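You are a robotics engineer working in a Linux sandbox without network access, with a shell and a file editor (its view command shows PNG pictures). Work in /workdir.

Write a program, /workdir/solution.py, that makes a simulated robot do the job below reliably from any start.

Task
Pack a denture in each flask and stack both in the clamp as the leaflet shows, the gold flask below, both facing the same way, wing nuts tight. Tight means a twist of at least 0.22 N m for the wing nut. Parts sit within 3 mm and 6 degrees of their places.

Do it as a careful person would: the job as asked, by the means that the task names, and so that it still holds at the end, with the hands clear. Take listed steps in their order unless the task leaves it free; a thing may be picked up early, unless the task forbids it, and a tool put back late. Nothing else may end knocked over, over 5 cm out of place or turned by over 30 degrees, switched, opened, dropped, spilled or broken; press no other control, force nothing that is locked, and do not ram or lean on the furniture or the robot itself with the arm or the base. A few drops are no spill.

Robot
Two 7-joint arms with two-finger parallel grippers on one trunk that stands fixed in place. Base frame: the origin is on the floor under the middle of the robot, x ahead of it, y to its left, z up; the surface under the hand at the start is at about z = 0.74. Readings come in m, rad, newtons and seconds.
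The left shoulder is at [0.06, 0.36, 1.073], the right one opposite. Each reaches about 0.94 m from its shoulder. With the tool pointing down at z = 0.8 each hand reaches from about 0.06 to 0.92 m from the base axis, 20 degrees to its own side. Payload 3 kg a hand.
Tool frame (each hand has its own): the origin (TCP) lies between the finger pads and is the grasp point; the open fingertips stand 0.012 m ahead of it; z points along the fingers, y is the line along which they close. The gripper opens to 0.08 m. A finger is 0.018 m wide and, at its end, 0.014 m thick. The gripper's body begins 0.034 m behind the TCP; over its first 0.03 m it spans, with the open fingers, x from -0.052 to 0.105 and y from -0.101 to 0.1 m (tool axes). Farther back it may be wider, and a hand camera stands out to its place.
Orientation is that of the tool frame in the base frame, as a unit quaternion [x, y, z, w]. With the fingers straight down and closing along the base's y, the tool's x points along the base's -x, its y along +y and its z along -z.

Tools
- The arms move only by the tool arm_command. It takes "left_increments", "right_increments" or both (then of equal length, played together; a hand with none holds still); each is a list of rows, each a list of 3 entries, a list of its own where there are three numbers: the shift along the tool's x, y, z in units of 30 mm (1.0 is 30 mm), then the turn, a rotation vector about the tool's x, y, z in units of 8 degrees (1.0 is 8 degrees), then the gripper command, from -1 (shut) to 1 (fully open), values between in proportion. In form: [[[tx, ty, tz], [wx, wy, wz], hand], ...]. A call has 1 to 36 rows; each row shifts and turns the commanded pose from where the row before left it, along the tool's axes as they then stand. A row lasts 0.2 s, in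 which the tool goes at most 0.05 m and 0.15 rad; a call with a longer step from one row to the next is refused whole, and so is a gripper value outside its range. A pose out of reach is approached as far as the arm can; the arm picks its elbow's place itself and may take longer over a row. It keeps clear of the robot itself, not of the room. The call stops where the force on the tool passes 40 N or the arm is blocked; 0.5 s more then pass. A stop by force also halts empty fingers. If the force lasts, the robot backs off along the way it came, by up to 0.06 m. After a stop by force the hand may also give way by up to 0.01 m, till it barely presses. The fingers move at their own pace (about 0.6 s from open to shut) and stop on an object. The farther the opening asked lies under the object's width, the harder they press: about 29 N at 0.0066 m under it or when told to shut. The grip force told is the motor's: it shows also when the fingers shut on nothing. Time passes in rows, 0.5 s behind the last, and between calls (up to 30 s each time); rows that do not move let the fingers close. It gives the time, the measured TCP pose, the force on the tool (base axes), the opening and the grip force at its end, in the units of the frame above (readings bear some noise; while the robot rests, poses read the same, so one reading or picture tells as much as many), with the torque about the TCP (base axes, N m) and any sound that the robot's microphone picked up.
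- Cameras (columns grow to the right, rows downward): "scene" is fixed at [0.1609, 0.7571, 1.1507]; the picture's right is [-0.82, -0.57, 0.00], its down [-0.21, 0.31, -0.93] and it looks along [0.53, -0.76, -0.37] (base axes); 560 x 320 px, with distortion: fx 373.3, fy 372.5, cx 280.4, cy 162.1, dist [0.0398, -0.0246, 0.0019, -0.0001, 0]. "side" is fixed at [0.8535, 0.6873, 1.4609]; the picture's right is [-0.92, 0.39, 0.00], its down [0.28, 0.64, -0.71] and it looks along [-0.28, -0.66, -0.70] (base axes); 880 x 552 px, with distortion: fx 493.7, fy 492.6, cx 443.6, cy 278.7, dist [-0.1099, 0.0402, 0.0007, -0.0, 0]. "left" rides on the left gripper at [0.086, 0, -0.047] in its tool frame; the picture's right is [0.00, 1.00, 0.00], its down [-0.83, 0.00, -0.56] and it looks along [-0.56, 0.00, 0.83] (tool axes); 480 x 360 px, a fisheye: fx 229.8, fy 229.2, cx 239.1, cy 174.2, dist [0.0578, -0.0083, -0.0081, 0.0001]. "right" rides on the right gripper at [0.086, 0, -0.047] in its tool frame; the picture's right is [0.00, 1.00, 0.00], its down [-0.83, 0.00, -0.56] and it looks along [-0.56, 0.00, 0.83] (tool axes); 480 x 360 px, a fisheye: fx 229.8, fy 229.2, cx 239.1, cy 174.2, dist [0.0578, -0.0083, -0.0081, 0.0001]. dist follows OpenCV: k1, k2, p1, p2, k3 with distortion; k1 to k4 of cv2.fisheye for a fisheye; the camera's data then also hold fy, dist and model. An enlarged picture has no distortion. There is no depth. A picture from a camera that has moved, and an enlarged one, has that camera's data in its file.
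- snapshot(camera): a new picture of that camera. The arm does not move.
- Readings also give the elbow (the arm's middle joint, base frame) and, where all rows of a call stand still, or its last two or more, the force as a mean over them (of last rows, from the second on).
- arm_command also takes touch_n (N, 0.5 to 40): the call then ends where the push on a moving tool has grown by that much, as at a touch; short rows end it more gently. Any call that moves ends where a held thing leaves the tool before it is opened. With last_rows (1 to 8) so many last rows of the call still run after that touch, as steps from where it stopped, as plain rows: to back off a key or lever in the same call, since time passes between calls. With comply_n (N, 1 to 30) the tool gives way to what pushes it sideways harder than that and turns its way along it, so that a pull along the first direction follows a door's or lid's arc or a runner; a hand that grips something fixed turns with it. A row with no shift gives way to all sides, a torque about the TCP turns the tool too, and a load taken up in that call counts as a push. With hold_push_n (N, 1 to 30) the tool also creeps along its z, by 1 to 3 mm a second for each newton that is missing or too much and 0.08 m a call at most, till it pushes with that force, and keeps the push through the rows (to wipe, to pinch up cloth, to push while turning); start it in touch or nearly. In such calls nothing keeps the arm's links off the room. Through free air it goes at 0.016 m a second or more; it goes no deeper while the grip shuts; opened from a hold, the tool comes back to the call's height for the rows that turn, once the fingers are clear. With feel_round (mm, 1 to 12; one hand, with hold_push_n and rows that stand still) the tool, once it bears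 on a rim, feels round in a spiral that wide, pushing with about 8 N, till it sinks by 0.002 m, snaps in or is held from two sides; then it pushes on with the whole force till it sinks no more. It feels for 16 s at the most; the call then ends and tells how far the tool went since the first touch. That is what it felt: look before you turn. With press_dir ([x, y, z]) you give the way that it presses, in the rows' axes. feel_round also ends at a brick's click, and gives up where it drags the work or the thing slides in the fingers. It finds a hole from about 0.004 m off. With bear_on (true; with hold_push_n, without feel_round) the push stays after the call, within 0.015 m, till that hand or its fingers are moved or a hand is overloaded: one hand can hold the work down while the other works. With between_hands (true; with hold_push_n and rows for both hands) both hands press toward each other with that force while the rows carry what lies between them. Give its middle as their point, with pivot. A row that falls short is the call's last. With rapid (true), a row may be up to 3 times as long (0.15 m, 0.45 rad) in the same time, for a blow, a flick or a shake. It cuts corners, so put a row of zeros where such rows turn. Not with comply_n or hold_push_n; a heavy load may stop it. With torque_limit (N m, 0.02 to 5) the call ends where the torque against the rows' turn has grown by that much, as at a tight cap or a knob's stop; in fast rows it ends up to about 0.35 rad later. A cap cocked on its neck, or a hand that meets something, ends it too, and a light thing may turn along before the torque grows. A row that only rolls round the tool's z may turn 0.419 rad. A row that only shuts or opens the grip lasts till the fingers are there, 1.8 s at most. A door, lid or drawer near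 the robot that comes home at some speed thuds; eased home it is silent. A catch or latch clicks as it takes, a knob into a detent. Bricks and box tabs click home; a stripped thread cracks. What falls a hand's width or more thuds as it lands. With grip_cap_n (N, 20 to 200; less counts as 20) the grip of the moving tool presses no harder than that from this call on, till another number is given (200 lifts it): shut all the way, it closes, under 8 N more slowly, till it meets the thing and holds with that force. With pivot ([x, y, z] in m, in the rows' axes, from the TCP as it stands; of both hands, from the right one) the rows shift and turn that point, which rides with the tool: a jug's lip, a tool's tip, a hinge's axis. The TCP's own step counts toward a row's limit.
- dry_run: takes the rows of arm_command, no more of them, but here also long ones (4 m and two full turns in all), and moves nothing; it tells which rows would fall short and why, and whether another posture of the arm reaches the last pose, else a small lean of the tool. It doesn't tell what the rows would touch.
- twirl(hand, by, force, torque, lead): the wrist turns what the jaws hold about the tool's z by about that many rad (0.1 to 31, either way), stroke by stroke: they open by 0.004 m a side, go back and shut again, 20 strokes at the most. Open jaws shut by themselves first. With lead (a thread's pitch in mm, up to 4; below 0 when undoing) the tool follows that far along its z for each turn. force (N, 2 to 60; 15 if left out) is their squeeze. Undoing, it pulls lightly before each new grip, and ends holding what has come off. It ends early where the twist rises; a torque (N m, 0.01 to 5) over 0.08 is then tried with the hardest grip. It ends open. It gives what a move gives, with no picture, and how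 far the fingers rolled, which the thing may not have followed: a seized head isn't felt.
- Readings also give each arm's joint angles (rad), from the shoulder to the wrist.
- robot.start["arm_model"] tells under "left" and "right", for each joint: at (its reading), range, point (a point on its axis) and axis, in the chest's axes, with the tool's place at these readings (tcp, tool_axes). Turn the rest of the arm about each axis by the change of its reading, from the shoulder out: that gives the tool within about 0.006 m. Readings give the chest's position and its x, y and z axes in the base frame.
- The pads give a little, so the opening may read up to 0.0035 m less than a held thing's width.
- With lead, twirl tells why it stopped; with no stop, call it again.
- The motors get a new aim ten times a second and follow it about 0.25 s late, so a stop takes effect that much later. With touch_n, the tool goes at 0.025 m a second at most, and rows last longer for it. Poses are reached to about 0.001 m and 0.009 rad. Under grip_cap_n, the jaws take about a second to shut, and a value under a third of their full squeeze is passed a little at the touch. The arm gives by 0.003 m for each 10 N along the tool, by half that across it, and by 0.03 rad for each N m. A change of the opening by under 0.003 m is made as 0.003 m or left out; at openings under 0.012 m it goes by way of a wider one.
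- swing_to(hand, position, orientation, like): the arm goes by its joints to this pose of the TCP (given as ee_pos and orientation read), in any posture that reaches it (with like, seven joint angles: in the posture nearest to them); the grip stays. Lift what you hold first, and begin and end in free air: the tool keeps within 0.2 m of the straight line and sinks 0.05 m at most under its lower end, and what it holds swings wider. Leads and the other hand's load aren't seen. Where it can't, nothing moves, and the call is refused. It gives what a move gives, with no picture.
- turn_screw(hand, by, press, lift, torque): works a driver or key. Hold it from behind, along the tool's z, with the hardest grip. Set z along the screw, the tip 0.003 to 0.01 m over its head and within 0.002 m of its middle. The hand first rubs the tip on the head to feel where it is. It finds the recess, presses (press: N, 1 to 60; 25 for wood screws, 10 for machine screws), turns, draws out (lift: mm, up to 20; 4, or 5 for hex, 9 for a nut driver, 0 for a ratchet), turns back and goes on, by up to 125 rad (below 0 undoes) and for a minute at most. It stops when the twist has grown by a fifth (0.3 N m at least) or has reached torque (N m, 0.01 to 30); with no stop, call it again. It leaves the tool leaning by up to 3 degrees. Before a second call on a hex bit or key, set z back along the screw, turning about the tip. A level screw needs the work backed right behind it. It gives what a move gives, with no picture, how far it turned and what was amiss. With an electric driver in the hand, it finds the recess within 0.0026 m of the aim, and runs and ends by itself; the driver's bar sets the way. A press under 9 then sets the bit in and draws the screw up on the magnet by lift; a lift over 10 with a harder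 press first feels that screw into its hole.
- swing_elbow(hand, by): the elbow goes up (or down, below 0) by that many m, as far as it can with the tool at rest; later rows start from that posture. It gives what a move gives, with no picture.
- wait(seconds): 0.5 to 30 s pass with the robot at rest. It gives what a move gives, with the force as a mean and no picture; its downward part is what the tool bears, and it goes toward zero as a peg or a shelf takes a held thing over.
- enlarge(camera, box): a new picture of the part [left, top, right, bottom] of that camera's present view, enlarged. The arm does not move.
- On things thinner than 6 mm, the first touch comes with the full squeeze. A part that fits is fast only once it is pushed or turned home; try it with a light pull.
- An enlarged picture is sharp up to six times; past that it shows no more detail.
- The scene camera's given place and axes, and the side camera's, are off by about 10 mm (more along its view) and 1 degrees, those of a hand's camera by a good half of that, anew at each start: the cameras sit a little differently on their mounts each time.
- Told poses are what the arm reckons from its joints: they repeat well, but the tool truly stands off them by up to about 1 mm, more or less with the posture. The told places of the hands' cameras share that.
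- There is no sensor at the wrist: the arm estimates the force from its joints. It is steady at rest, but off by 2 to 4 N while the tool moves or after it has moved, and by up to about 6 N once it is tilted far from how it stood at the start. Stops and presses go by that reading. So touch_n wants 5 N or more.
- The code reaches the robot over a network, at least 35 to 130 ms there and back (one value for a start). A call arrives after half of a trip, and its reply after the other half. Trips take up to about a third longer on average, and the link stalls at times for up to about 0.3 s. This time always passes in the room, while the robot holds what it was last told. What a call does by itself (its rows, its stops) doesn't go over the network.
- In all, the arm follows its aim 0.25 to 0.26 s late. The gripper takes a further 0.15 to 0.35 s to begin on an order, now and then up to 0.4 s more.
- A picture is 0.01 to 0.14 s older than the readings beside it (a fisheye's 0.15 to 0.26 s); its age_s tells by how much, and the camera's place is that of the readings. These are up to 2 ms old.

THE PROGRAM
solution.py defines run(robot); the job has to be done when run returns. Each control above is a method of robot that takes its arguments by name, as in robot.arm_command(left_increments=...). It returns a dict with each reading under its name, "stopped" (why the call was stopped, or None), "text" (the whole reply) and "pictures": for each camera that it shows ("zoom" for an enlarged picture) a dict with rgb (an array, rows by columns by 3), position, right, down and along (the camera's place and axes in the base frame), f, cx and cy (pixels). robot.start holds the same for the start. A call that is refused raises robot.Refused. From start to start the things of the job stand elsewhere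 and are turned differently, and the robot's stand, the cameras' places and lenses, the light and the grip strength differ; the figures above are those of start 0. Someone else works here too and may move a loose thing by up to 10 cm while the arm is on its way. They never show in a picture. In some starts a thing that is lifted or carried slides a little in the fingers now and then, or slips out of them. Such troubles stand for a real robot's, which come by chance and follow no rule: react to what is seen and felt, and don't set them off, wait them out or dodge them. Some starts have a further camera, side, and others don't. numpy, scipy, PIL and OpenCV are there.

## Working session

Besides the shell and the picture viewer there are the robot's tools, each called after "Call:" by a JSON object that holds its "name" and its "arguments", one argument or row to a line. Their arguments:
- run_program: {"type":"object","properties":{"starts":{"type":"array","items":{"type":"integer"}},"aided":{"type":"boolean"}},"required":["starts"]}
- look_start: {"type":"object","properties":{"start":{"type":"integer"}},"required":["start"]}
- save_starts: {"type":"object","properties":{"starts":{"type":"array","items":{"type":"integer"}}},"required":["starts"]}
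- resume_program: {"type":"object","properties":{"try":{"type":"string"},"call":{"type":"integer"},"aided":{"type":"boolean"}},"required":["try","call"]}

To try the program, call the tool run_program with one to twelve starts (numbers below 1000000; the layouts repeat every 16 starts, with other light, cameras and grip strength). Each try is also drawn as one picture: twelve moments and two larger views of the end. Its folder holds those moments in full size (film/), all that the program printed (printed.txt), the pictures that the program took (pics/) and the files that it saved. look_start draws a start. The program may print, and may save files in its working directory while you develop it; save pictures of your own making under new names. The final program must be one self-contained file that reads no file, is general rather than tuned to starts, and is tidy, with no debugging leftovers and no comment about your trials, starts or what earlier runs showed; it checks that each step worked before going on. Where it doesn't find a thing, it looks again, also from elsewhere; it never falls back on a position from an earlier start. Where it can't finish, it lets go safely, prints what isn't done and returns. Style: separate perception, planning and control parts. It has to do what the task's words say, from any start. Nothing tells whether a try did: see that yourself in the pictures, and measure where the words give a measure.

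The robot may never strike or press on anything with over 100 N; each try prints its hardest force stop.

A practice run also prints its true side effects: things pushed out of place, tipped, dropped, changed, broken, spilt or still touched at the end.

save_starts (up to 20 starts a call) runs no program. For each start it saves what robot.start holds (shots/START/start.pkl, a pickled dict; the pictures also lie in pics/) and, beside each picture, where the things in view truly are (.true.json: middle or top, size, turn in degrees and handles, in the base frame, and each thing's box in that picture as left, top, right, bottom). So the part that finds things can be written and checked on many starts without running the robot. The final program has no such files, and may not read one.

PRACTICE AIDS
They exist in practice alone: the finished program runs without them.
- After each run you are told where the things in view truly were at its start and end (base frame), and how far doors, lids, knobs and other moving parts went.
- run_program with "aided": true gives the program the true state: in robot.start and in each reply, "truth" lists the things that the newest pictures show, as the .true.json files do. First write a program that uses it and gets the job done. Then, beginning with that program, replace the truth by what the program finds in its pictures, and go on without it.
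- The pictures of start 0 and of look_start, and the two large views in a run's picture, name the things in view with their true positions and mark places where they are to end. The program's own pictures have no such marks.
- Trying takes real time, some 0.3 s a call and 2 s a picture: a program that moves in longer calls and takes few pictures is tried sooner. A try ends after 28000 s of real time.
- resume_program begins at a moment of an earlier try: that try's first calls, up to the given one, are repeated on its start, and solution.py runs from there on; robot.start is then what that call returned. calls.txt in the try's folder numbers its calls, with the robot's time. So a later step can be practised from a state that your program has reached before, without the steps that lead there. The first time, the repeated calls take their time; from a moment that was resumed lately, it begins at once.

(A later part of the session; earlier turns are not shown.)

```bash
cd /workdir && cat src/00_head.py src/10_mesh.py src/15_shapes.py
```

```text
"""Pack two denture flasks, stack them in the clamp and tighten the wing nuts.

Sections: geometry, shapes, perception, planning, control, and the job itself.
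Poses are 4 x 4 matrices in metres; shapes are drawn in millimetres.
"""

import itertools
from dataclasses import dataclass, replace
from functools import cache, cached_property

import cv2
import numpy as np
from scipy.ndimage import map_coordinates
from scipy.optimize import least_squares
from scipy.spatial import cKDTree
from scipy.spatial.transform import Rotation

MM = 0.001
DEG = np.pi / 180
TABLE_Z = 0.74
SIDES = ("left", "right")


# =============================================================================
# Geometry
# =============================================================================

def shift(x=0.0, y=0.0, z=0.0):
    pose = np.eye(4)
    pose[:3, 3] = x, y, z
    return pose


def turn(x=0.0, y=0.0, z=0.0):
    """The pose that turns by the rotation vector (x, y, z)."""
    pose = np.eye(4)
    pose[:3, :3] = cv2.Rodrigues(np.array([x, y, z], float))[0]
    return pose


def pose_of(rotation, position):
    pose = shift(*position)
    pose[:3, :3] = rotation
    return pose


def inverse(pose):
    return pose_of(pose[:3, :3].T, -pose[:3, :3].T @ pose[:3, 3])


def apply(pose, points):
    return np.asarray(points) @ pose[:3, :3].T + pose[:3, 3]


def unit(vectors):
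    return vectors / (np.linalg.norm(vectors, axis=-1, keepdims=True) + 1e-15)


def wrap(angle, period=2 * np.pi):
    return (angle + period / 2) % period - period / 2


def yaw_of(pose):
    return np.arctan2(pose[1, 0] - pose[0, 1], pose[0, 0] + pose[1, 1])


def tilt_of(pose):
    return np.arccos(np.clip(pose[2, 2], -1, 1))


def turn_between(first, second):
    """The rotation vector, in outer axes, that takes one pose to another."""
    return Rotation.from_matrix(second[:3, :3] @ first[:3, :3].T).as_rotvec()


def distance(first, second):
    return np.linalg.norm(first[:3, 3] - second[:3, 3])


def nudged(pose, move=(0, 0, 0), spin=(0, 0, 0)):
    """A pose moved, and turned about its own origin, both in outer axes."""
    return pose_of(turn(*spin)[:3, :3] @ pose[:3, :3], pose[:3, 3] + move)


def raised(pose, height):
    return nudged(pose, (0, 0, height))


def at_least(pose, z):
    return raised(pose, max(z - pose[2, 3], 0))


def levelled(pose, z):
    return shift(*pose[:2, 3], z) @ turn(z=yaw_of(pose))


# =============================================================================
# Shapes
# =============================================================================

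def mirrored(half):
    """An anticlockwise outline from its half with positive x, listed by growing y."""
    half = np.array(half, float)
    return np.vstack([half, half[::-1] * [-1, 1]])


def clipped_box(length, width, corner):
    x, y = length / 2, width / 2
    return mirrored([(x - corner, -y), (x, corner - y), (x, y - corner), (x - corner, y)])


def circle(radius, x=0.0, y=0.0, count=24):
    angles = np.arange(count) * 2 * np.pi / count
    radius *= 1 + (np.pi / count) ** 2 / 3
    return np.stack([x + radius * np.cos(angles), y + radius * np.sin(angles)], 1)


def inset(outline, amount):
    """An outline with each side moved inward by the amount."""
    after = unit(np.roll(outline, -1, 0) - outline) @ [[0, 1], [-1, 0]]
    before = np.roll(after, 1, 0)
    return outline + amount * (after + before) / (1 + (after * before).sum(1, keepdims=True))


def skin(rings, caps=(True, True)):
    """The faces that join rings of corners, each ring to the next."""
    faces = [np.array([low[i - 1], low[i], high[i], high[i - 1]])
             for low, high in zip(rings, rings[1:]) for i in range(len(low))]
    return faces + [rings[0][::-1]] * caps[0] + [rings[-1]] * caps[1]


def loft(outline, profile, caps=(True, True)):
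    """The faces swept by an outline along a profile of (inset, height) pairs."""
    return skin([np.c_[inset(outline, amount), np.full(len(outline), z)] for amount, z in profile], caps)


class Mesh:
    """A faceted body: triangles that hide things, and edges that show in pictures. Screens only hide."""

    def __init__(self, faces, screens=()):
        faces = [np.asarray(face) * MM for face in faces]
        self.triangles = np.array([face[[0, i, i + 1]] for face in faces for i in range(1, len(face) - 1)]
                                  + list(screens))
        edges = {}
        for face in faces:
            following = np.roll(face, -1, 0)
            normal = unit(np.cross(face, following).sum(0))
            for ends in zip(face, following):
                key = frozenset(tuple(np.round(end, 7)) for end in ends)
                edges.setdefault(key, [ends]).append(normal)
        self.ends = np.array([edge[0] for edge in edges.values()])
        self.normals = np.array([(edge[1], edge[-1]) for edge in edges.values()])
        self.bend = np.array([np.arccos(np.clip(edge[1] @ edge[2], -1, 1)) if len(edge) > 2 else np.pi / 2
                              for edge in edges.values()])
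        corners = self.ends.reshape(-1, 3)
        self.corners = np.unique(np.round(corners, 5), axis=0)
        self.middle = (corners.min(0) + corners.max(0)) / 2
        self.radius = np.linalg.norm(corners - self.middle, axis=1).max()

    @cached_property
    def surface(self):
        """Points that cover the body, about 3 mm apart."""
        points = []
        for triangle in self.triangles:
            count = int(np.ptp(triangle, axis=0).max() / (2.5 * MM)) + 1
            shares = np.array([(i, j, count - i - j) for i in range(count + 1) for j in range(count + 1 - i)])
            points.append(shares @ triangle / count)
        points = np.vstack([self.corners] + points)
        return points[np.unique(np.round(points / (3 * MM)), axis=0, return_index=True)[1]]

    def edge_points(self, eye, spacing):
        """Points on the edges that face the eye: place, direction, and whether on a contour."""
        facing = np.einsum("ekj,ej->ek", self.normals, eye - self.ends.mean(1)) > 0
        contour = facing[:, 0] != facing[:, 1]
        shown = contour | (facing.any(1) & (self.bend > 25 * DEG))
        starts, spans = self.ends[shown, 0], self.ends[shown, 1] - self.ends[shown, 0]
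        lengths = np.linalg.norm(spans, axis=1)
        reach = np.cumsum(lengths)
        along = np.arange(spacing / 2, reach[-1], spacing)
        edge = np.searchsorted(reach, along)
        share = 1 - (reach[edge] - along) / lengths[edge]
        return starts[edge] + spans[edge] * share[:, None], unit(spans)[edge], contour[shown][edge]


def finger_faces(gap):
    """Both fingers in the tool frame."""
    def section(half_width, inner, outer, z):
        return np.array([(half_width, inner, z), (half_width, outer, z), (-half_width, outer, z),
                         (-half_width, inner, z)]) + (0, gap / MM / 2, 0)
    pad = [section(8.94, 0.5, 9.42, -6.3), section(8.94, 0.5, 9.42, 9.3)]
    plate = [section(8.94, 9.44, 14.35, -6.3), section(8.94, 9.44, 14.25, 9.3)]
    shank = [section(10.3, 17.6, 25.35, -37), section(10.3, 17.6, 25.35, -23), section(8.94, 8.1, 15.6, -6.31)]
    root = [section(10.3, 11.6, 17.58, -37), section(10.3, 11.6, 17.58, -24.4), section(10.3, 13.1, 15.7, -23)]
    faces = skin(pad) + skin(plate) + skin(shank) + skin(root)
    return faces + [face * (-1, -1, 1) for face in faces]


FLASK_OUTLINE = mirrored([(11, -42), (29, -35), (41, -21), (46, -4), (46, 32), (36, 42)])
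RIDGE_OUTLINE = mirrored([(8, -22), (19, -13), (25, 0), (26, 19), (21, 24)])
GUM_OUTLINE = inset(RIDGE_OUTLINE, -2.8)
POST_X = 62.0
POST_HEIGHT = 205.5


def boss_faces(foot, top):
    return loft(clipped_box(32.8, 14.8, 3), [(0, foot), (0, top - 1.4), (1.4, top)], (False, True))


def ring_faces(profile):
    """A closed profile of (radius, height) pairs, turned about the z axis."""
    return skin([np.c_[circle(radius), np.full(24, z)] for radius, z in profile + profile[:1]], (False, False))


def clamp_faces():
    faces = loft(clipped_box(164, 103.6, 14), [(0, 0), (0, 13), (1, 14)]) + boss_faces(14, 21.6)
    for x in (-POST_X, POST_X):
        profile = [(-4, 14), (-4, 18.4), (0, 18.4), (0, POST_HEIGHT - 1), (1, POST_HEIGHT)]
        faces += loft(circle(3.95, x, 0, 16), profile, (False, True))
    return faces


def board_faces():
    faces = loft(clipped_box(164, 76, 4), [(0, 0), (0, 9.8)])
    for (x, y), side in itertools.product([(42, -20), (22, 20), (66, 20)], (-1, 1)):
        faces += loft(circle(3.1, side * x, y, 16), [(0, 9.8), (0, 17.3)], (False, True))
    return faces


def bottom_faces():
    wall = [(0, 0), (0, 26.4), (0.6, 27), (3, 27), (3, 32.2), (4, 33.2), (5.3, 33.2), (6.2, 32.3), (8.2, 13)]
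    return (loft(FLASK_OUTLINE, wall, (False, False))
            + loft(circle(20.4), [(-1, 13), (0, 12), (0, 8.7)], (False, False))
            + loft(clipped_box(34, 16, 3.3), [(0, 8.7), (0, 0)], (False, False)))


def bar_faces():
    faces = loft(clipped_box(159.7, 39.7, 9), [(0, 0), (0, 11.6)])
    for x in (-POST_X, POST_X):
        faces += loft(circle(4.8, x), [(0, 11.61), (0, 0)], (False, False))
    return faces


def nut_faces():
    x, z = np.array([(8.3, 2.6), (14.9, 5.3), (18.1, 16.7), (16.8, 19), (11.4, 19.9), (7.1, 12)]).T
    wing = skin([np.c_[x, np.full(6, y), z] for y in (1.85, -1.85)])
    return ring_faces([(4.3, 0), (9, 0), (7.4, 12), (4.3, 12)]) + wing + [face * (-1, -1, 1) for face in wing]


@dataclass(eq=False)
class Kind:
    """A sort of part. Its frame stands on its foot, with y toward a flask's flat side."""
    name: str
    faces: list
    level: float            # height of the face that shows best from above, mm
    period: float           # turn after which it looks the same; 0 if round
    swatch: tuple           # radius and height at which its colour shows, mm
    colours: tuple          # one entry for each piece of this kind
    screens: tuple = ()     # triangles round parts whose edges aren't drawn

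    @cached_property
    def mesh(self):
        return Mesh(self.faces, self.screens)

    @property
    def height(self):
        return self.mesh.corners[:, 2].max()

    @property
    def small(self):
        return self in (SPRING, WASHER, NUT)

    def yaws(self, step):
        return np.arange(0, self.period - 1e-6, step) if self.period else [0.0]


CLAMP = Kind("clamp", clamp_faces(), 13.5, np.pi, (35, 14), ("silver",))
BOARD = Kind("peg board", board_faces(), 9.8, 2 * np.pi, (15, 10), ("any",))
BOTTOM = Kind("flask bottom", bottom_faces(), 33, 2 * np.pi, (27, 13), ("gold", "silver"))
TOP = Kind("flask top", loft(FLASK_OUTLINE, [(0, 0), (0, 35.5), (0.5, 36), (5.6, 36), (6.6, 35), (6.6, 28)]),
           36, 2 * np.pi, (41, 36), ("gold", "silver"))
LID = Kind("flask lid", loft(FLASK_OUTLINE, [(8, 0), (7, 1), (7, 6.8), (0, 6.8), (0, 10.6), (1, 11.6)])
           + boss_faces(11.6, 19.3), 11, 2 * np.pi, (30, 11.6), ("gold", "silver"))
DISC = Kind("knock-out disc", loft(circle(20, count=32), [(0.45, 0.55), (0, 4)])
            + loft(circle(6), [(0, 4), (0, 12.3), (1, 13.3)], (False, True)), 4, 0, (15, 4), ("gold", "gold"))
MOULD = Kind("plaster mould", loft(FLASK_OUTLINE, [(9.4, 0), (8.4, 1), (7, 19)])
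             + loft(RIDGE_OUTLINE, [(0, 19), (0.7, 25.9), (1.1, 26.3)], (False, True)),
             19, 2 * np.pi, (12, 26), ("gold", "gold"))
DENTURE = Kind("denture", loft(GUM_OUTLINE, [(0, 0), (0.8, 9)]), 9, 2 * np.pi, (8, 10), ("red", "red"),
               Mesh(loft(GUM_OUTLINE, [(4, 9.1), (6, 16)])).triangles)
BAR = Kind("pressure bar", bar_faces(), 11.6, np.pi, (12, 12), ("blue",))
SPRING = Kind("spring", ring_faces([(5.2, 0), (8.95, 0), (8.95, 22), (5.2, 22)]), 22, 0, (7, 15), ("red", "red"))
WASHER = Kind("washer", ring_faces([(5.1, 0), (11.3, 0), (11.95, 0.65), (11.95, 6.35), (11.3, 7), (5.1, 7)]),
              7, 0, (8.5, 7), ("silver", "silver"))
NUT = Kind("wing nut", nut_faces(), 12, np.pi, (6, 9), ("gold", "gold"))
POST = Kind("post", loft(circle(3.95), [(0, -45), (0, -1), (1, 0)], (False, True)), 0, 0, (2, 0), ("silver", "silver"))
KINDS = (CLAMP, BOARD, BOTTOM, TOP, LID, MOULD, DENTURE, BAR, DISC, SPRING, NUT, WASHER)
```

```bash
cd /workdir && cat src/20_vision.py src/22_camera.py src/24_survey.py
```

```text
# =============================================================================
# Perception
# =============================================================================

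EDGE_BINS = 12


def direction_bins(normals):
    return np.round(np.arctan2(normals[..., 1], normals[..., 0]) / np.pi * EDGE_BINS).astype(int) % EDGE_BINS


def nearness_maps(places, normals, size, reach):
    """For each edge direction, a map that falls from 1 on such an edge to 0 at the reach."""
    columns, rows = np.round(places).astype(int).T
    inside = (columns >= 0) & (columns < size[1]) & (rows >= 0) & (rows < size[0])
    angles = np.arctan2(normals[:, 1], normals[:, 0])
    maps = np.empty((EDGE_BINS, *size), np.float32)
    for index in range(EDGE_BINS):
        alike = inside & (abs(wrap(angles - index * np.pi / EDGE_BINS, np.pi)) < np.pi / EDGE_BINS)
        blank = np.ones(size, np.uint8)
        blank[rows[alike], columns[alike]] = 0
        maps[index] = 1 - np.minimum(cv2.distanceTransform(blank, cv2.DIST_L2, 3) / reach, 1) ** 2
    return maps


def edge_keys(places, normals, scale):
    """Edge points as vectors whose distance weighs both place and direction."""
    x, y = normals.T
    return np.c_[places, scale * (x * x - y * y), scale * 2 * x * y]


def hidden(points, triangles):
    """Which points, seen from the origin, lie behind one of the triangles."""
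    a, b, c = triangles.transpose(1, 0, 2)
    sides = np.stack([np.cross(b, c), np.cross(c, a), np.cross(a, b)])
    volumes = (sides[0] * a).sum(1)
    solid = abs(volumes) > 1e-12
    shares = (sides[:, solid] / volumes[solid, None]).astype(np.float32) @ points.T.astype(np.float32)
    behind = shares.sum(0) > 1 + 0.3 * MM / np.linalg.norm(points, axis=1)
    return ((shares.min(0) > 0) & behind).any(0)


class Picture:
    """A pinhole picture, its camera's pose, and the triangles known to block its view."""

    def __init__(self, rgb, focal, centre, pose, blockers=None):
        self.rgb, self.focal, self.centre, self.pose = rgb, focal, np.array(centre), pose
        self.blockers = np.zeros((0, 3, 3)) if blockers is None else blockers
        self.size = rgb.shape[:2]

    @property
    def eye(self):
        return self.pose[:3, 3]

    def variant(self, blockers=(), frame=np.eye(4)):
        """The same picture with more blockers, told in another frame."""
        other = Picture(self.rgb, self.focal, self.centre, inverse(frame) @ self.pose,
                        apply(inverse(frame), np.concatenate([self.blockers, *blockers])))
        other.edges = self.edges
        return other

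    def project(self, points):
        local = apply(inverse(self.pose), points)
        return self.focal * local[..., :2] / np.maximum(local[..., 2:], 1e-3) + self.centre

    def project_edges(self, points, directions):
        pixels = self.project(points)
        return pixels, unit(self.project(points + 0.1 * MM * directions) - pixels) @ [[0, 1], [-1, 0]]

    def rays(self, pixels):
        return np.c_[(pixels - self.centre) / self.focal, np.ones(len(pixels))] @ self.pose[:3, :3].T

    def on_level(self, pixels, z):
        rays = self.rays(pixels)
        return self.eye + rays * ((z - self.eye[2]) / np.minimum(rays[:, 2:], -1e-3))

    def contains(self, pixels, border=3):
        return ((pixels > border) & (pixels < np.array(self.size[::-1]) - 1 - border)).all(-1)

    def scale_at(self, point):
        """Pixels per metre at a point."""
        return self.focal / max(apply(inverse(self.pose), point)[2], 0.01)

    @cached_property
    def edges(self):
        """Sub-pixel edge points: places, normals and weights."""
        image = cv2.GaussianBlur(np.sqrt(self.rgb.astype(np.float32) + 80), (0, 0), 0.9)
        grey = image.mean(2, keepdims=True)
        image = np.dstack([grey, cv2.GaussianBlur(image - grey, (0, 0), 0.8) * 0.7])
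        gx, gy = cv2.Scharr(image, -1, 1, 0) / 32, cv2.Scharr(image, -1, 0, 1) / 32
        xx, yy, xy = (gx * gx).sum(2), (gy * gy).sum(2), (gx * gy).sum(2)
        strength = np.sqrt(np.hypot(xx - yy, 2 * xy))
        floor = max(3.0 * np.quantile(strength, 0.4), 0.025)
        strongest = cv2.dilate(strength, np.ones((9, 9), np.uint8))
        rows, columns = np.nonzero(strength > np.maximum(floor, 0.18 * strongest))
        slant, level = (cv2.GaussianBlur(part, (0, 0), 0.8)[rows, columns] for part in (2 * xy, xx - yy))
        angles = np.arctan2(slant, level) / 2
        normals = np.stack([np.cos(angles), np.sin(angles)], 1).astype(float)
        places = np.stack([columns, rows], 1).astype(float)
        here = strength[rows, columns]
        before, after = (map_coordinates(strength, (places + step * normals).T[::-1], order=1) for step in (-1, 1))
        ridge = (here > before) & (here >= after) & (2 * here - before - after > 0.1 * here) & self.contains(places)
        offset = (after - before)[ridge] / (2 * (2 * here - before - after)[ridge])
        weights = np.clip(here[ridge] / floor - 0.7, 0, 2) / 2 * np.sqrt(here / strongest[rows, columns])[ridge]
        return places[ridge] + offset[:, None] * normals[ridge], normals[ridge], weights

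    @cached_property
    def edge_tree(self):
        return cKDTree(edge_keys(*self.edges[:2], 2.5))

    @cached_property
    def edge_maps(self):
        """Nearness to edges, at half size."""
        return nearness_maps(self.edges[0] / 2, self.edges[1], (self.size[0] // 2, self.size[1] // 2), 2.5)

    def visible(self, points, triangles):
        """Which points lie in the picture and behind neither the triangles nor the blockers."""
        to_camera = inverse(self.pose)
        shown = self.contains(self.project(points))
        if shown.any():
            triangles = np.concatenate([triangles, self.blockers])
            pixels, corners = self.project(points[shown]), self.project(triangles)
            near = ((corners.max(1) >= pixels.min(0)) & (corners.min(1) <= pixels.max(0))).all(1)
            shown[shown] = ~hidden(apply(to_camera, points[shown]), apply(to_camera, triangles[near]))
        return shown

    def visible_edges(self, mesh, pose, spacing=3.0):
        """The edge points of a mesh, in its own frame, that this picture can show."""
        step = min(spacing / self.scale_at(apply(pose, mesh.middle)), mesh.radius / 8)
        points, directions, contour = mesh.edge_points(apply(inverse(pose), self.eye), step)
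        shown = self.visible(apply(pose, points), apply(pose, mesh.triangles))
        return points[shown], directions[shown], contour[shown]


@dataclass
class Fit:
    """A pose and the share of the mesh's visible edges that the pictures confirm there."""
    pose: np.ndarray
    score: float


def edge_equations(picture, outline, pose, reach):
    """Linearised distances from picture edges to the nearest model edges: matrix, gaps, weights."""
    points, directions = apply(pose, outline[0]), outline[1] @ pose[:3, :3].T
    if len(points) < 5:
        return np.zeros((0, 6)), np.zeros(0), np.zeros(0)
    pixels, normals = picture.project_edges(points, directions)
    places, seen_normals, weights = picture.edges
    near = ((places > pixels.min(0) - reach) & (places < pixels.max(0) + reach)).all(1)
    tree = cKDTree(edge_keys(pixels, normals, reach + 2))
    apart, nearest = tree.query(edge_keys(places[near], seen_normals[near], reach + 2),
                                distance_upper_bound=np.hypot(reach, 2.0))
    found = np.isfinite(apart)
    nearest = nearest[found]
    points, pixels, normals = points[nearest], pixels[nearest], normals[nearest]
    gaps = ((places[near][found] - pixels) * normals).sum(1)
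    depths = (points - picture.eye) @ picture.pose[:3, 2]
    slopes = np.c_[normals * picture.focal, -(normals * (pixels - picture.centre)).sum(1)] / depths[:, None]
    slopes = slopes @ picture.pose[:3, :3].T
    matrix = np.c_[slopes, np.cross(points - pose[:3, 3], slopes)]
    return matrix, gaps, weights[near][found] * np.maximum(1 - (gaps / reach) ** 2, 0) ** 2


def edge_score(pictures, outlines, pose):
    confirmed, total = 0.0, 5.0
    for picture, (points, directions, contour) in zip(pictures, outlines):
        if len(points):
            pixels, normals = picture.project_edges(apply(pose, points), directions @ pose[:3, :3].T)
            apart = picture.edge_tree.query(edge_keys(pixels, normals, 2.5), distance_upper_bound=3.0)[0]
            weights = np.where(contour, 1.0, 0.4)
            confirmed += weights @ np.clip((2.6 - apart) / 1.2, 0, 1)
            total += weights.sum()
    return confirmed / total


def refine(views, pose, doubt, prior=None, reaches=(6, 4, 3, 2), pivot=(0, 0, 0)):
    """Settle a body on the edges in (picture, mesh) views.

    Doubt is the prior's spread: three shifts of the body's pivot, and three turns.
    """
    prior = pose if prior is None else prior
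    pictures, radius = [picture for picture, _ in views], views[0][1].radius
    stiffness = np.diag(1 / np.asarray(doubt, float) ** 2)
    outlines, outlined_at = None, None
    for reach in reaches:
        if outlines is None or np.linalg.norm(turn_between(outlined_at, pose)) > 2 * DEG \
                or distance(outlined_at, pose) > 1 * MM:
            outlines, outlined_at = [picture.visible_edges(mesh, pose) for picture, mesh in views], pose
        for _ in range(5):
            lever = np.eye(6)
            lever[:3, 3:] = np.cross(pose[:3, :3] @ pivot, np.eye(3))
            normal = lever.T @ stiffness @ lever
            pull = lever.T @ stiffness @ np.r_[apply(prior, pivot) - apply(pose, pivot), turn_between(pose, prior)]
            for picture, outline in zip(pictures, outlines):
                matrix, gaps, weights = edge_equations(picture, outline, pose, reach)
                normal += 0.1 * (matrix.T * weights) @ matrix
                pull += 0.1 * (matrix.T * weights) @ gaps
            step = np.linalg.solve(normal, pull)
            pose = nudged(pose, step[:3], step[3:])
            if np.linalg.norm(step[:3]) + radius * np.linalg.norm(step[3:]) < 0.02 * MM:
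                break
    return Fit(pose, edge_score(pictures, outlines, pose))


def edge_votes(picture, mesh, pose, moves):
    """How much of a mesh's outline falls on edges after each of the moves, and how much outline there is."""
    points, directions, contour = picture.visible_edges(mesh, pose, spacing=8.0)
    if len(points) < 8:
        return np.zeros(len(moves)), 0.0
    pixels, normals = picture.project_edges(apply(pose, points), directions @ pose[:3, :3].T)
    middle = apply(pose, points.mean(0))
    offsets = np.round((picture.project(middle + moves) - picture.project(middle)) / 2).astype(int)
    reach = min(abs(offsets).max(), 160)
    height, width = picture.edge_maps.shape[1:]
    votes = np.zeros((2 * reach + 1, 2 * reach + 1), np.float32)
    weights = np.where(contour, 1.0, 0.4).astype(np.float32)
    for (left, top), index, weight in zip(np.round(pixels / 2).astype(int) - reach, direction_bins(normals), weights):
        patch = picture.edge_maps[index, max(top, 0):top + len(votes), max(left, 0):left + len(votes)]
        votes[max(-top, 0):height - top, max(-left, 0):width - left] += weight * patch
    columns, rows = np.clip(offsets + reach, 0, 2 * reach).T
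    return votes[rows, columns], weights.sum()


def grid_moves(span, step, axes=np.eye(3)):
    """Moves that fill a box of the given half sides along the axes (rows)."""
    counts = np.round(np.array(span) / step).astype(int)
    return np.mgrid[tuple(slice(-n, n + 1) for n in counts)].reshape(len(counts), -1).T * step @ axes


def slide(views, pose, moves):
    """The move after which a body matches the (picture, mesh) views best."""
    votes, totals = zip(*(edge_votes(picture, mesh, pose, moves) for picture, mesh in views))
    shares = sum(votes) / (sum(totals) + 3) - 2 * np.linalg.norm(moves, axis=1)
    return Fit(nudged(pose, moves[shares.argmax()]), shares.max())


def locate(mesh, pictures, guesses, span, doubt, tries=3, pivot=None):
    """The best fit of a mesh within the span (half sides of a box) of any of the guessed poses.

    With a pivot, the doubt is reckoned from the guess rather than from where the search ends.
    """
    views = [(picture, mesh) for picture in pictures]
    scale = max(picture.scale_at(guesses[0][:3, 3]) for picture in pictures)
    moves = grid_moves(span, max(2.5 / scale, max(span) / 50))
    rough = sorted(((slide(views, guess, moves), guess) for guess in guesses), key=lambda pair: -pair[0].score)
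    reaches = (12, 8, 6, 4, 3, 2)[0 if scale * mesh.radius > 150 else 2 if scale * mesh.radius > 40 else 4:]
    fits = [refine(views, fit.pose, doubt, None, reaches) if pivot is None
            else refine(views, fit.pose, doubt, guess, reaches, pivot) for fit, guess in rough[:tries]]
    return max(fits, key=lambda fit: fit.score)


def polish(mesh, pictures, pose):
    """Fit each picture by itself, keeping the attitude: the cameras' places are known to a millimetre only."""
    fits = [refine([(picture, mesh)], pose, [0.5 * MM] * 3 + [0.02 * DEG] * 3, None, (8, 5, 3, 2)) for picture in pictures]
    weights = [len(picture.visible_edges(mesh, pose)[0]) + 0.1 for picture in pictures]
    return Fit(pose_of(pose[:3, :3], np.average([fit.pose[:3, 3] for fit in fits], 0, weights)),
               np.average([fit.score for fit in fits], 0, weights))


def plainest(fits, margin=0.05):
    """The best of fits that assume more and more; each has to beat those before it by the margin."""
    return max(enumerate(fits), key=lambda entry: entry[1].score - margin * entry[0])[1]


NOMINAL_MOUNT = shift(0.0858, 0, -0.0474) @ turn(-26.81 * DEG, -26.81 * DEG, 87.08 * DEG)
FINGER_FRAME = shift(-0.45 * MM, 0.1 * MM) @ turn(y=-0.11 * DEG)
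PALM = Mesh(loft(clipped_box(40, 200, 1), [(0, -70), (0, -34)]))


def calibrate_mount(shots):
    """Where a hand's camera sits on the tool, from (picture, finger gap) pairs posed on the nominal mount."""
    views = []
    for picture, gap in shots:
        soft_pads = [face + (0, side * (gap / MM / 2 + 0.6), 0) for side in (-1, 1)
                     for face in loft(clipped_box(19, 3.2, 0.1), [(0, -7), (0, 11)])]
        views.append((picture, Mesh(finger_faces(gap), np.concatenate([Mesh(soft_pads).triangles, PALM.triangles]))))
    along = unit(NOMINAL_MOUNT[:3, 3])
    moves = grid_moves([18 * MM] * 2, 0.25 * MM, np.array([np.cross(along, (0, 1, 0)), (0, 1, 0)]))
    rough = [max((slide([view], shift(*along * depth * MM), moves) for depth in range(-26, 27, 2)),
                 key=lambda fit: fit.score) for view in views]
    doubt = [6 * MM] * 3 + [0.7 * DEG] * 3
    best = max((refine(views, fit.pose, doubt, np.eye(4), (20, 12, 8, 5, 3, 2)) for fit in rough),
               key=lambda fit: fit.score)
    return Fit(FINGER_FRAME @ inverse(best.pose) @ NOMINAL_MOUNT, best.score)


BENCH = np.array([(0.26, -0.52), (0.98, 0.52)])      # the part of the table that is searched
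CHART_CELL = 1.5 * MM
FLAT_DOUBT = [5 * MM, 5 * MM, 0.5 * MM, 0.05 * DEG, 0.05 * DEG, 5 * DEG]
FREE_DOUBT = [4 * MM] * 3 + [15 * DEG] * 3


@dataclass(eq=False)
class Thing:
    kind: Kind
    colour: str
    pose: np.ndarray
    score: float = 0.0

    @property
    def middle(self):
        return apply(self.pose, self.kind.mesh.middle)

    @property
    def footprint(self):
        return cv2.convexHull((apply(self.pose, self.kind.mesh.corners)[:, :2] / MM).astype(np.float32))

    def overlap(self, other):
        """The share of the smaller footprint that the other one covers."""
        shared = cv2.intersectConvexConvex(self.footprint, other.footprint)[0]
        return shared / min(cv2.contourArea(self.footprint), cv2.contourArea(other.footprint))


def colour_masks(rgb):
    red, green, blue = np.moveaxis(np.log(rgb.astype(np.float32) + 8), -1, 0)
    warm, yellow = red - green, green - blue
    return {"gold": (yellow > 0.27) & (yellow > 1.5 * warm) & (warm > -0.05),
            "red": (warm > 0.25) & (warm > 2 * yellow),
            "blue": (warm + yellow < -0.22),
            "silver": (abs(warm) < 0.2) & (abs(yellow) < 0.22),
            "any": np.ones(warm.shape, bool)}


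def colour_share(kind, colour, pose, pictures):
    """The share of a part's surface that shows the colour; glare in some of the pictures is allowed for."""
    radius, height = kind.swatch
    points = apply(pose, np.c_[circle(radius), np.full(24, height)] * MM)
    shares = [0.0]
    for picture in best_views(pictures, pose[:3, 3], 0.02, 6):
        columns, rows = np.round(picture.project(points[picture.visible(points, picture.blockers)])).astype(int).T
        if len(rows) > 5:
            shares.append(colour_masks(picture.rgb[rows, columns])[colour].mean())
    return max(shares)


def best_views(pictures, point, radius, count=4):
    """A few pictures that show a place whole, from near by and from different sides."""
    rim = point + np.c_[circle(radius, count=8), np.zeros(8)]
    merits = {picture: picture.contains(picture.project(rim)).mean() - np.linalg.norm(picture.eye - point)
              for picture in pictures if picture.contains(picture.project(point))}
    chosen = []
    while merits and len(chosen) < count:
        chosen.append(max(merits, key=merits.get))
        del merits[chosen[-1]]
        for picture in merits:
            merits[picture] -= 0.1 * (distance(picture.pose, chosen[-1].pose) < 0.07)
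    return chosen


def level_maps(picture, z, cell, reach):
    """A picture's edges laid on a level over the bench: nearness maps, coverage, and the first cell's index."""
    height, width = picture.size
    frame = (picture.on_level(np.array([(0, 0), (width, 0), (width, height), (0, height)]), z)[:, :2] - BENCH[0]) / cell
    limit = ((BENCH[1] - BENCH[0]) / cell).astype(int)
    first = np.clip(frame.min(0).astype(int), 0, limit - 2)
    size = tuple(np.clip(frame.max(0).astype(int), first + 2, limit) - first)[::-1]
    places, normals, weights = (part[picture.edges[2] > 0.15] for part in picture.edges)
    points = picture.on_level(places, z)[:, :2]
    tangents = picture.on_level(places + normals @ [[0, 1], [-1, 0]], z)[:, :2] - points
    covered = cv2.fillConvexPoly(np.zeros(size, np.float32), np.round(frame - first).astype(np.int32), 1)
    maps = nearness_maps((points - BENCH[0]) / cell - first, tangents @ [[0, 1], [-1, 0]], size, reach)
    return maps, covered, first


def match_outline(maps, points, normals):
    """The mean edge nearness under an outline (in cells), for each place of its origin."""
    height, width = maps.shape[1:]
    pad = int(abs(points).max()) + 1
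    votes = np.zeros((height + 2 * pad, width + 2 * pad), np.float32)
    for (x, y), index in zip(pad - np.round(points).astype(int), direction_bins(normals)):
        votes[y:y + height, x:x + width] += maps[index]
    return votes[pad:-pad, pad:-pad] / len(points)


def peaks(values, apart, floor, count):
    """Column and row of the highest separate peaks."""
    values, found = values.copy(), []
    while len(found) < count and values.max() > floor:
        found.append(cv2.minMaxLoc(values)[3])
        cv2.circle(values, found[-1], int(apart), 0, -1)
    return np.array(found, int).reshape(-1, 2)


def flat_guesses(kind, pictures):
    """Likely poses of a part that stands on the table, from the outline of its upper face."""
    size = ((BENCH[1] - BENCH[0]) / CHART_CELL).astype(int)[::-1]
    chart, seen = np.zeros((EDGE_BINS, *size), np.float32), np.full(size, 0.1, np.float32)
    for picture in pictures:
        maps, covered, (left, top) = level_maps(picture, TABLE_Z + kind.level * MM, CHART_CELL, 3.0)
        window = np.s_[..., top:top + covered.shape[0], left:left + covered.shape[1]]
        chart[window] += maps
        seen[window] += covered
    chart /= np.maximum(seen, 1)
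    points, directions, _ = kind.mesh.edge_points(np.array([0, 0, 9.0]), 2 * MM)
    on_face = np.flatnonzero(abs(points[:, 2] - kind.level * MM) < 1.5 * MM)
    on_face = on_face[np.linspace(0, len(on_face) - 1, 48).astype(int)]
    best, best_yaw = np.zeros(size, np.float32), np.zeros(size)
    for yaw in kind.yaws(np.pi / round(kind.mesh.radius / (1.6 * MM))):
        match = match_outline(chart, apply(turn(z=yaw), points[on_face])[:, :2] / CHART_CELL,
                              apply(turn(z=yaw + np.pi / 2), directions[on_face]))
        best_yaw[match > best] = yaw
        best = np.maximum(best, match)
    return [shift(*(BENCH[0] + cell * CHART_CELL), TABLE_Z) @ turn(z=best_yaw[cell[1], cell[0]])
            for cell in peaks(best, 20, 0.3, 3 * len(kind.colours) + 2)]


def ring_spots(picture, z):
    """Places where a picture shows a washer's two rims, level or leaning, with the strength of each."""
    maps, _, first = level_maps(picture, z, MM, 2.2)
    rims = np.vstack([circle(11.7, count=24), circle(5.1, count=14)])
    best = 0
    for squash, angle in [(1, 0)] + list(itertools.product((0.85, 0.7, 0.55), np.arange(6) * np.pi / 6)):
        spin = turn(z=angle)[:2, :2].T
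        best = np.maximum(best, match_outline(maps, rims * (1, squash) @ spin, rims * (squash, 1) @ spin))
    return [(np.r_[BENCH[0] + (cell + first) * MM, z], best[cell[1], cell[0]]) for cell in peaks(best, 10, 0.45, 6)]


def colour_spots(picture, colour, z, known):
    """Places where a picture shows a small patch of the colour that no known thing accounts for."""
    mask = colour_masks(cv2.blur(picture.rgb, (3, 3)))[colour].astype(np.float32)
    for thing in known:
        if thing.colour == colour and picture.contains(picture.project(thing.middle), -150):
            hull = cv2.convexHull(np.round(picture.project(apply(thing.pose, thing.kind.mesh.corners))).astype(np.int32))
            cv2.fillConvexPoly(mask, hull, 0)
            cv2.polylines(mask, [hull], True, 0, 5)
    size = 7 * MM * picture.focal / (picture.eye[2] - z)
    patch = cv2.GaussianBlur(mask, (0, 0), size) - cv2.GaussianBlur(mask, (0, 0), 2.5 * size)
    pixels = peaks(patch, 3 * size, 0.15, 8)
    return list(zip(picture.on_level(pixels, z), patch[pixels[:, 1], pixels[:, 0]]))


def stances(kind, upright_only=False):
    """Ways in which a small part may stand, lean or lie, as turns about its middle."""
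    tilts = [(0, 1)] if upright_only else {WASHER: [(20, 6), (38, 10), (55, 12)], SPRING: [(20, 6), (90, 24)],
                                           NUT: [(22, 6)]}[kind]
    turns = [turn(z=way) @ turn(x=tilt * DEG) @ turn(z=yaw - way) for tilt, count in tilts
             for way in np.arange(count) * 2 * np.pi / count for yaw in kind.yaws(15 * DEG)]
    if kind is NUT and not upright_only:
        turns += [turn(z=way * DEG) @ turn(x=tilt * DEG) for way in range(0, 360, 15) for tilt in (105, 180)]
    return [way @ shift(*-kind.mesh.middle) for way in turns]


def fit_small(kind, pictures, middle, span):
    """Fit a spring, washer or nut near a point, standing if that explains the pictures."""
    upright = locate(kind.mesh, pictures, [shift(*middle) @ way for way in stances(kind, True)], span,
                     FREE_DOUBT[:3] + [0.05 * DEG] * 2 + FREE_DOUBT[5:], tries=2)
    if upright.score > 0.8:
        return upright
    other = locate(kind.mesh, pictures, [shift(*middle) @ way for way in stances(kind)], span, FREE_DOUBT, tries=4)
    return other if other.score > upright.score + 0.03 and tilt_of(other.pose) > 6 * DEG else upright


def small_fits(kind, pictures, known, z=TABLE_Z + 10 * MM):
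    spots = [spot for picture in pictures for spot in
             (ring_spots(picture, z) if kind is WASHER else colour_spots(picture, kind.colours[0], z, known))]
    tried = []
    for point, _ in sorted(spots, key=lambda spot: -spot[1]):
        probe = Thing(kind, "", shift(*point))
        taken = any(probe.overlap(thing) > 0.7 for thing in known if thing.kind not in (BOARD, CLAMP, DISC))
        on_bench = (point[:2] > BENCH[0]).all() and (point[:2] < BENCH[1]).all()
        if on_bench and not taken and len(tried) < 10 and all(np.linalg.norm(point - old) > 14 * MM for old in tried):
            tried.append(point)
            views = best_views(pictures, point, 20 * MM)
            if views:
                yield fit_small(kind, views, point, [10 * MM] * 3)


def flat_fits(kind, pictures):
    for guess in flat_guesses(kind, pictures[::3] if len(pictures) > 12 else pictures):
        views = best_views(pictures, guess[:3, 3], min(kind.mesh.radius, 0.08), 3)
        if views and max(colour_share(kind, colour, guess, pictures) for colour in kind.colours) > 0.3:
            yaws = {BOARD: (0, 180), DENTURE: range(0, 360, 10)}.get(kind, (0,))
            yield locate(kind.mesh, views, [guess @ turn(z=yaw * DEG) for yaw in yaws], (5 * MM, 5 * MM, 0), FLAT_DOUBT)


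def grounded(pose):
    """A pose put flat on the table if it nearly is."""
    return levelled(pose, TABLE_Z) if tilt_of(pose) < 4 * DEG and pose[2, 3] < TABLE_Z + 3 * MM else pose


def candidates(kind, pictures, known):
    """All that looks like a part of this kind."""
    for fit in small_fits(kind, pictures, known) if kind.small else flat_fits(kind, pictures):
        colour = next((colour for colour in kind.colours if colour_share(kind, colour, fit.pose, pictures) > 0.4), None)
        if colour:
            yield Thing(kind, colour, grounded(fit.pose), fit.score)
```

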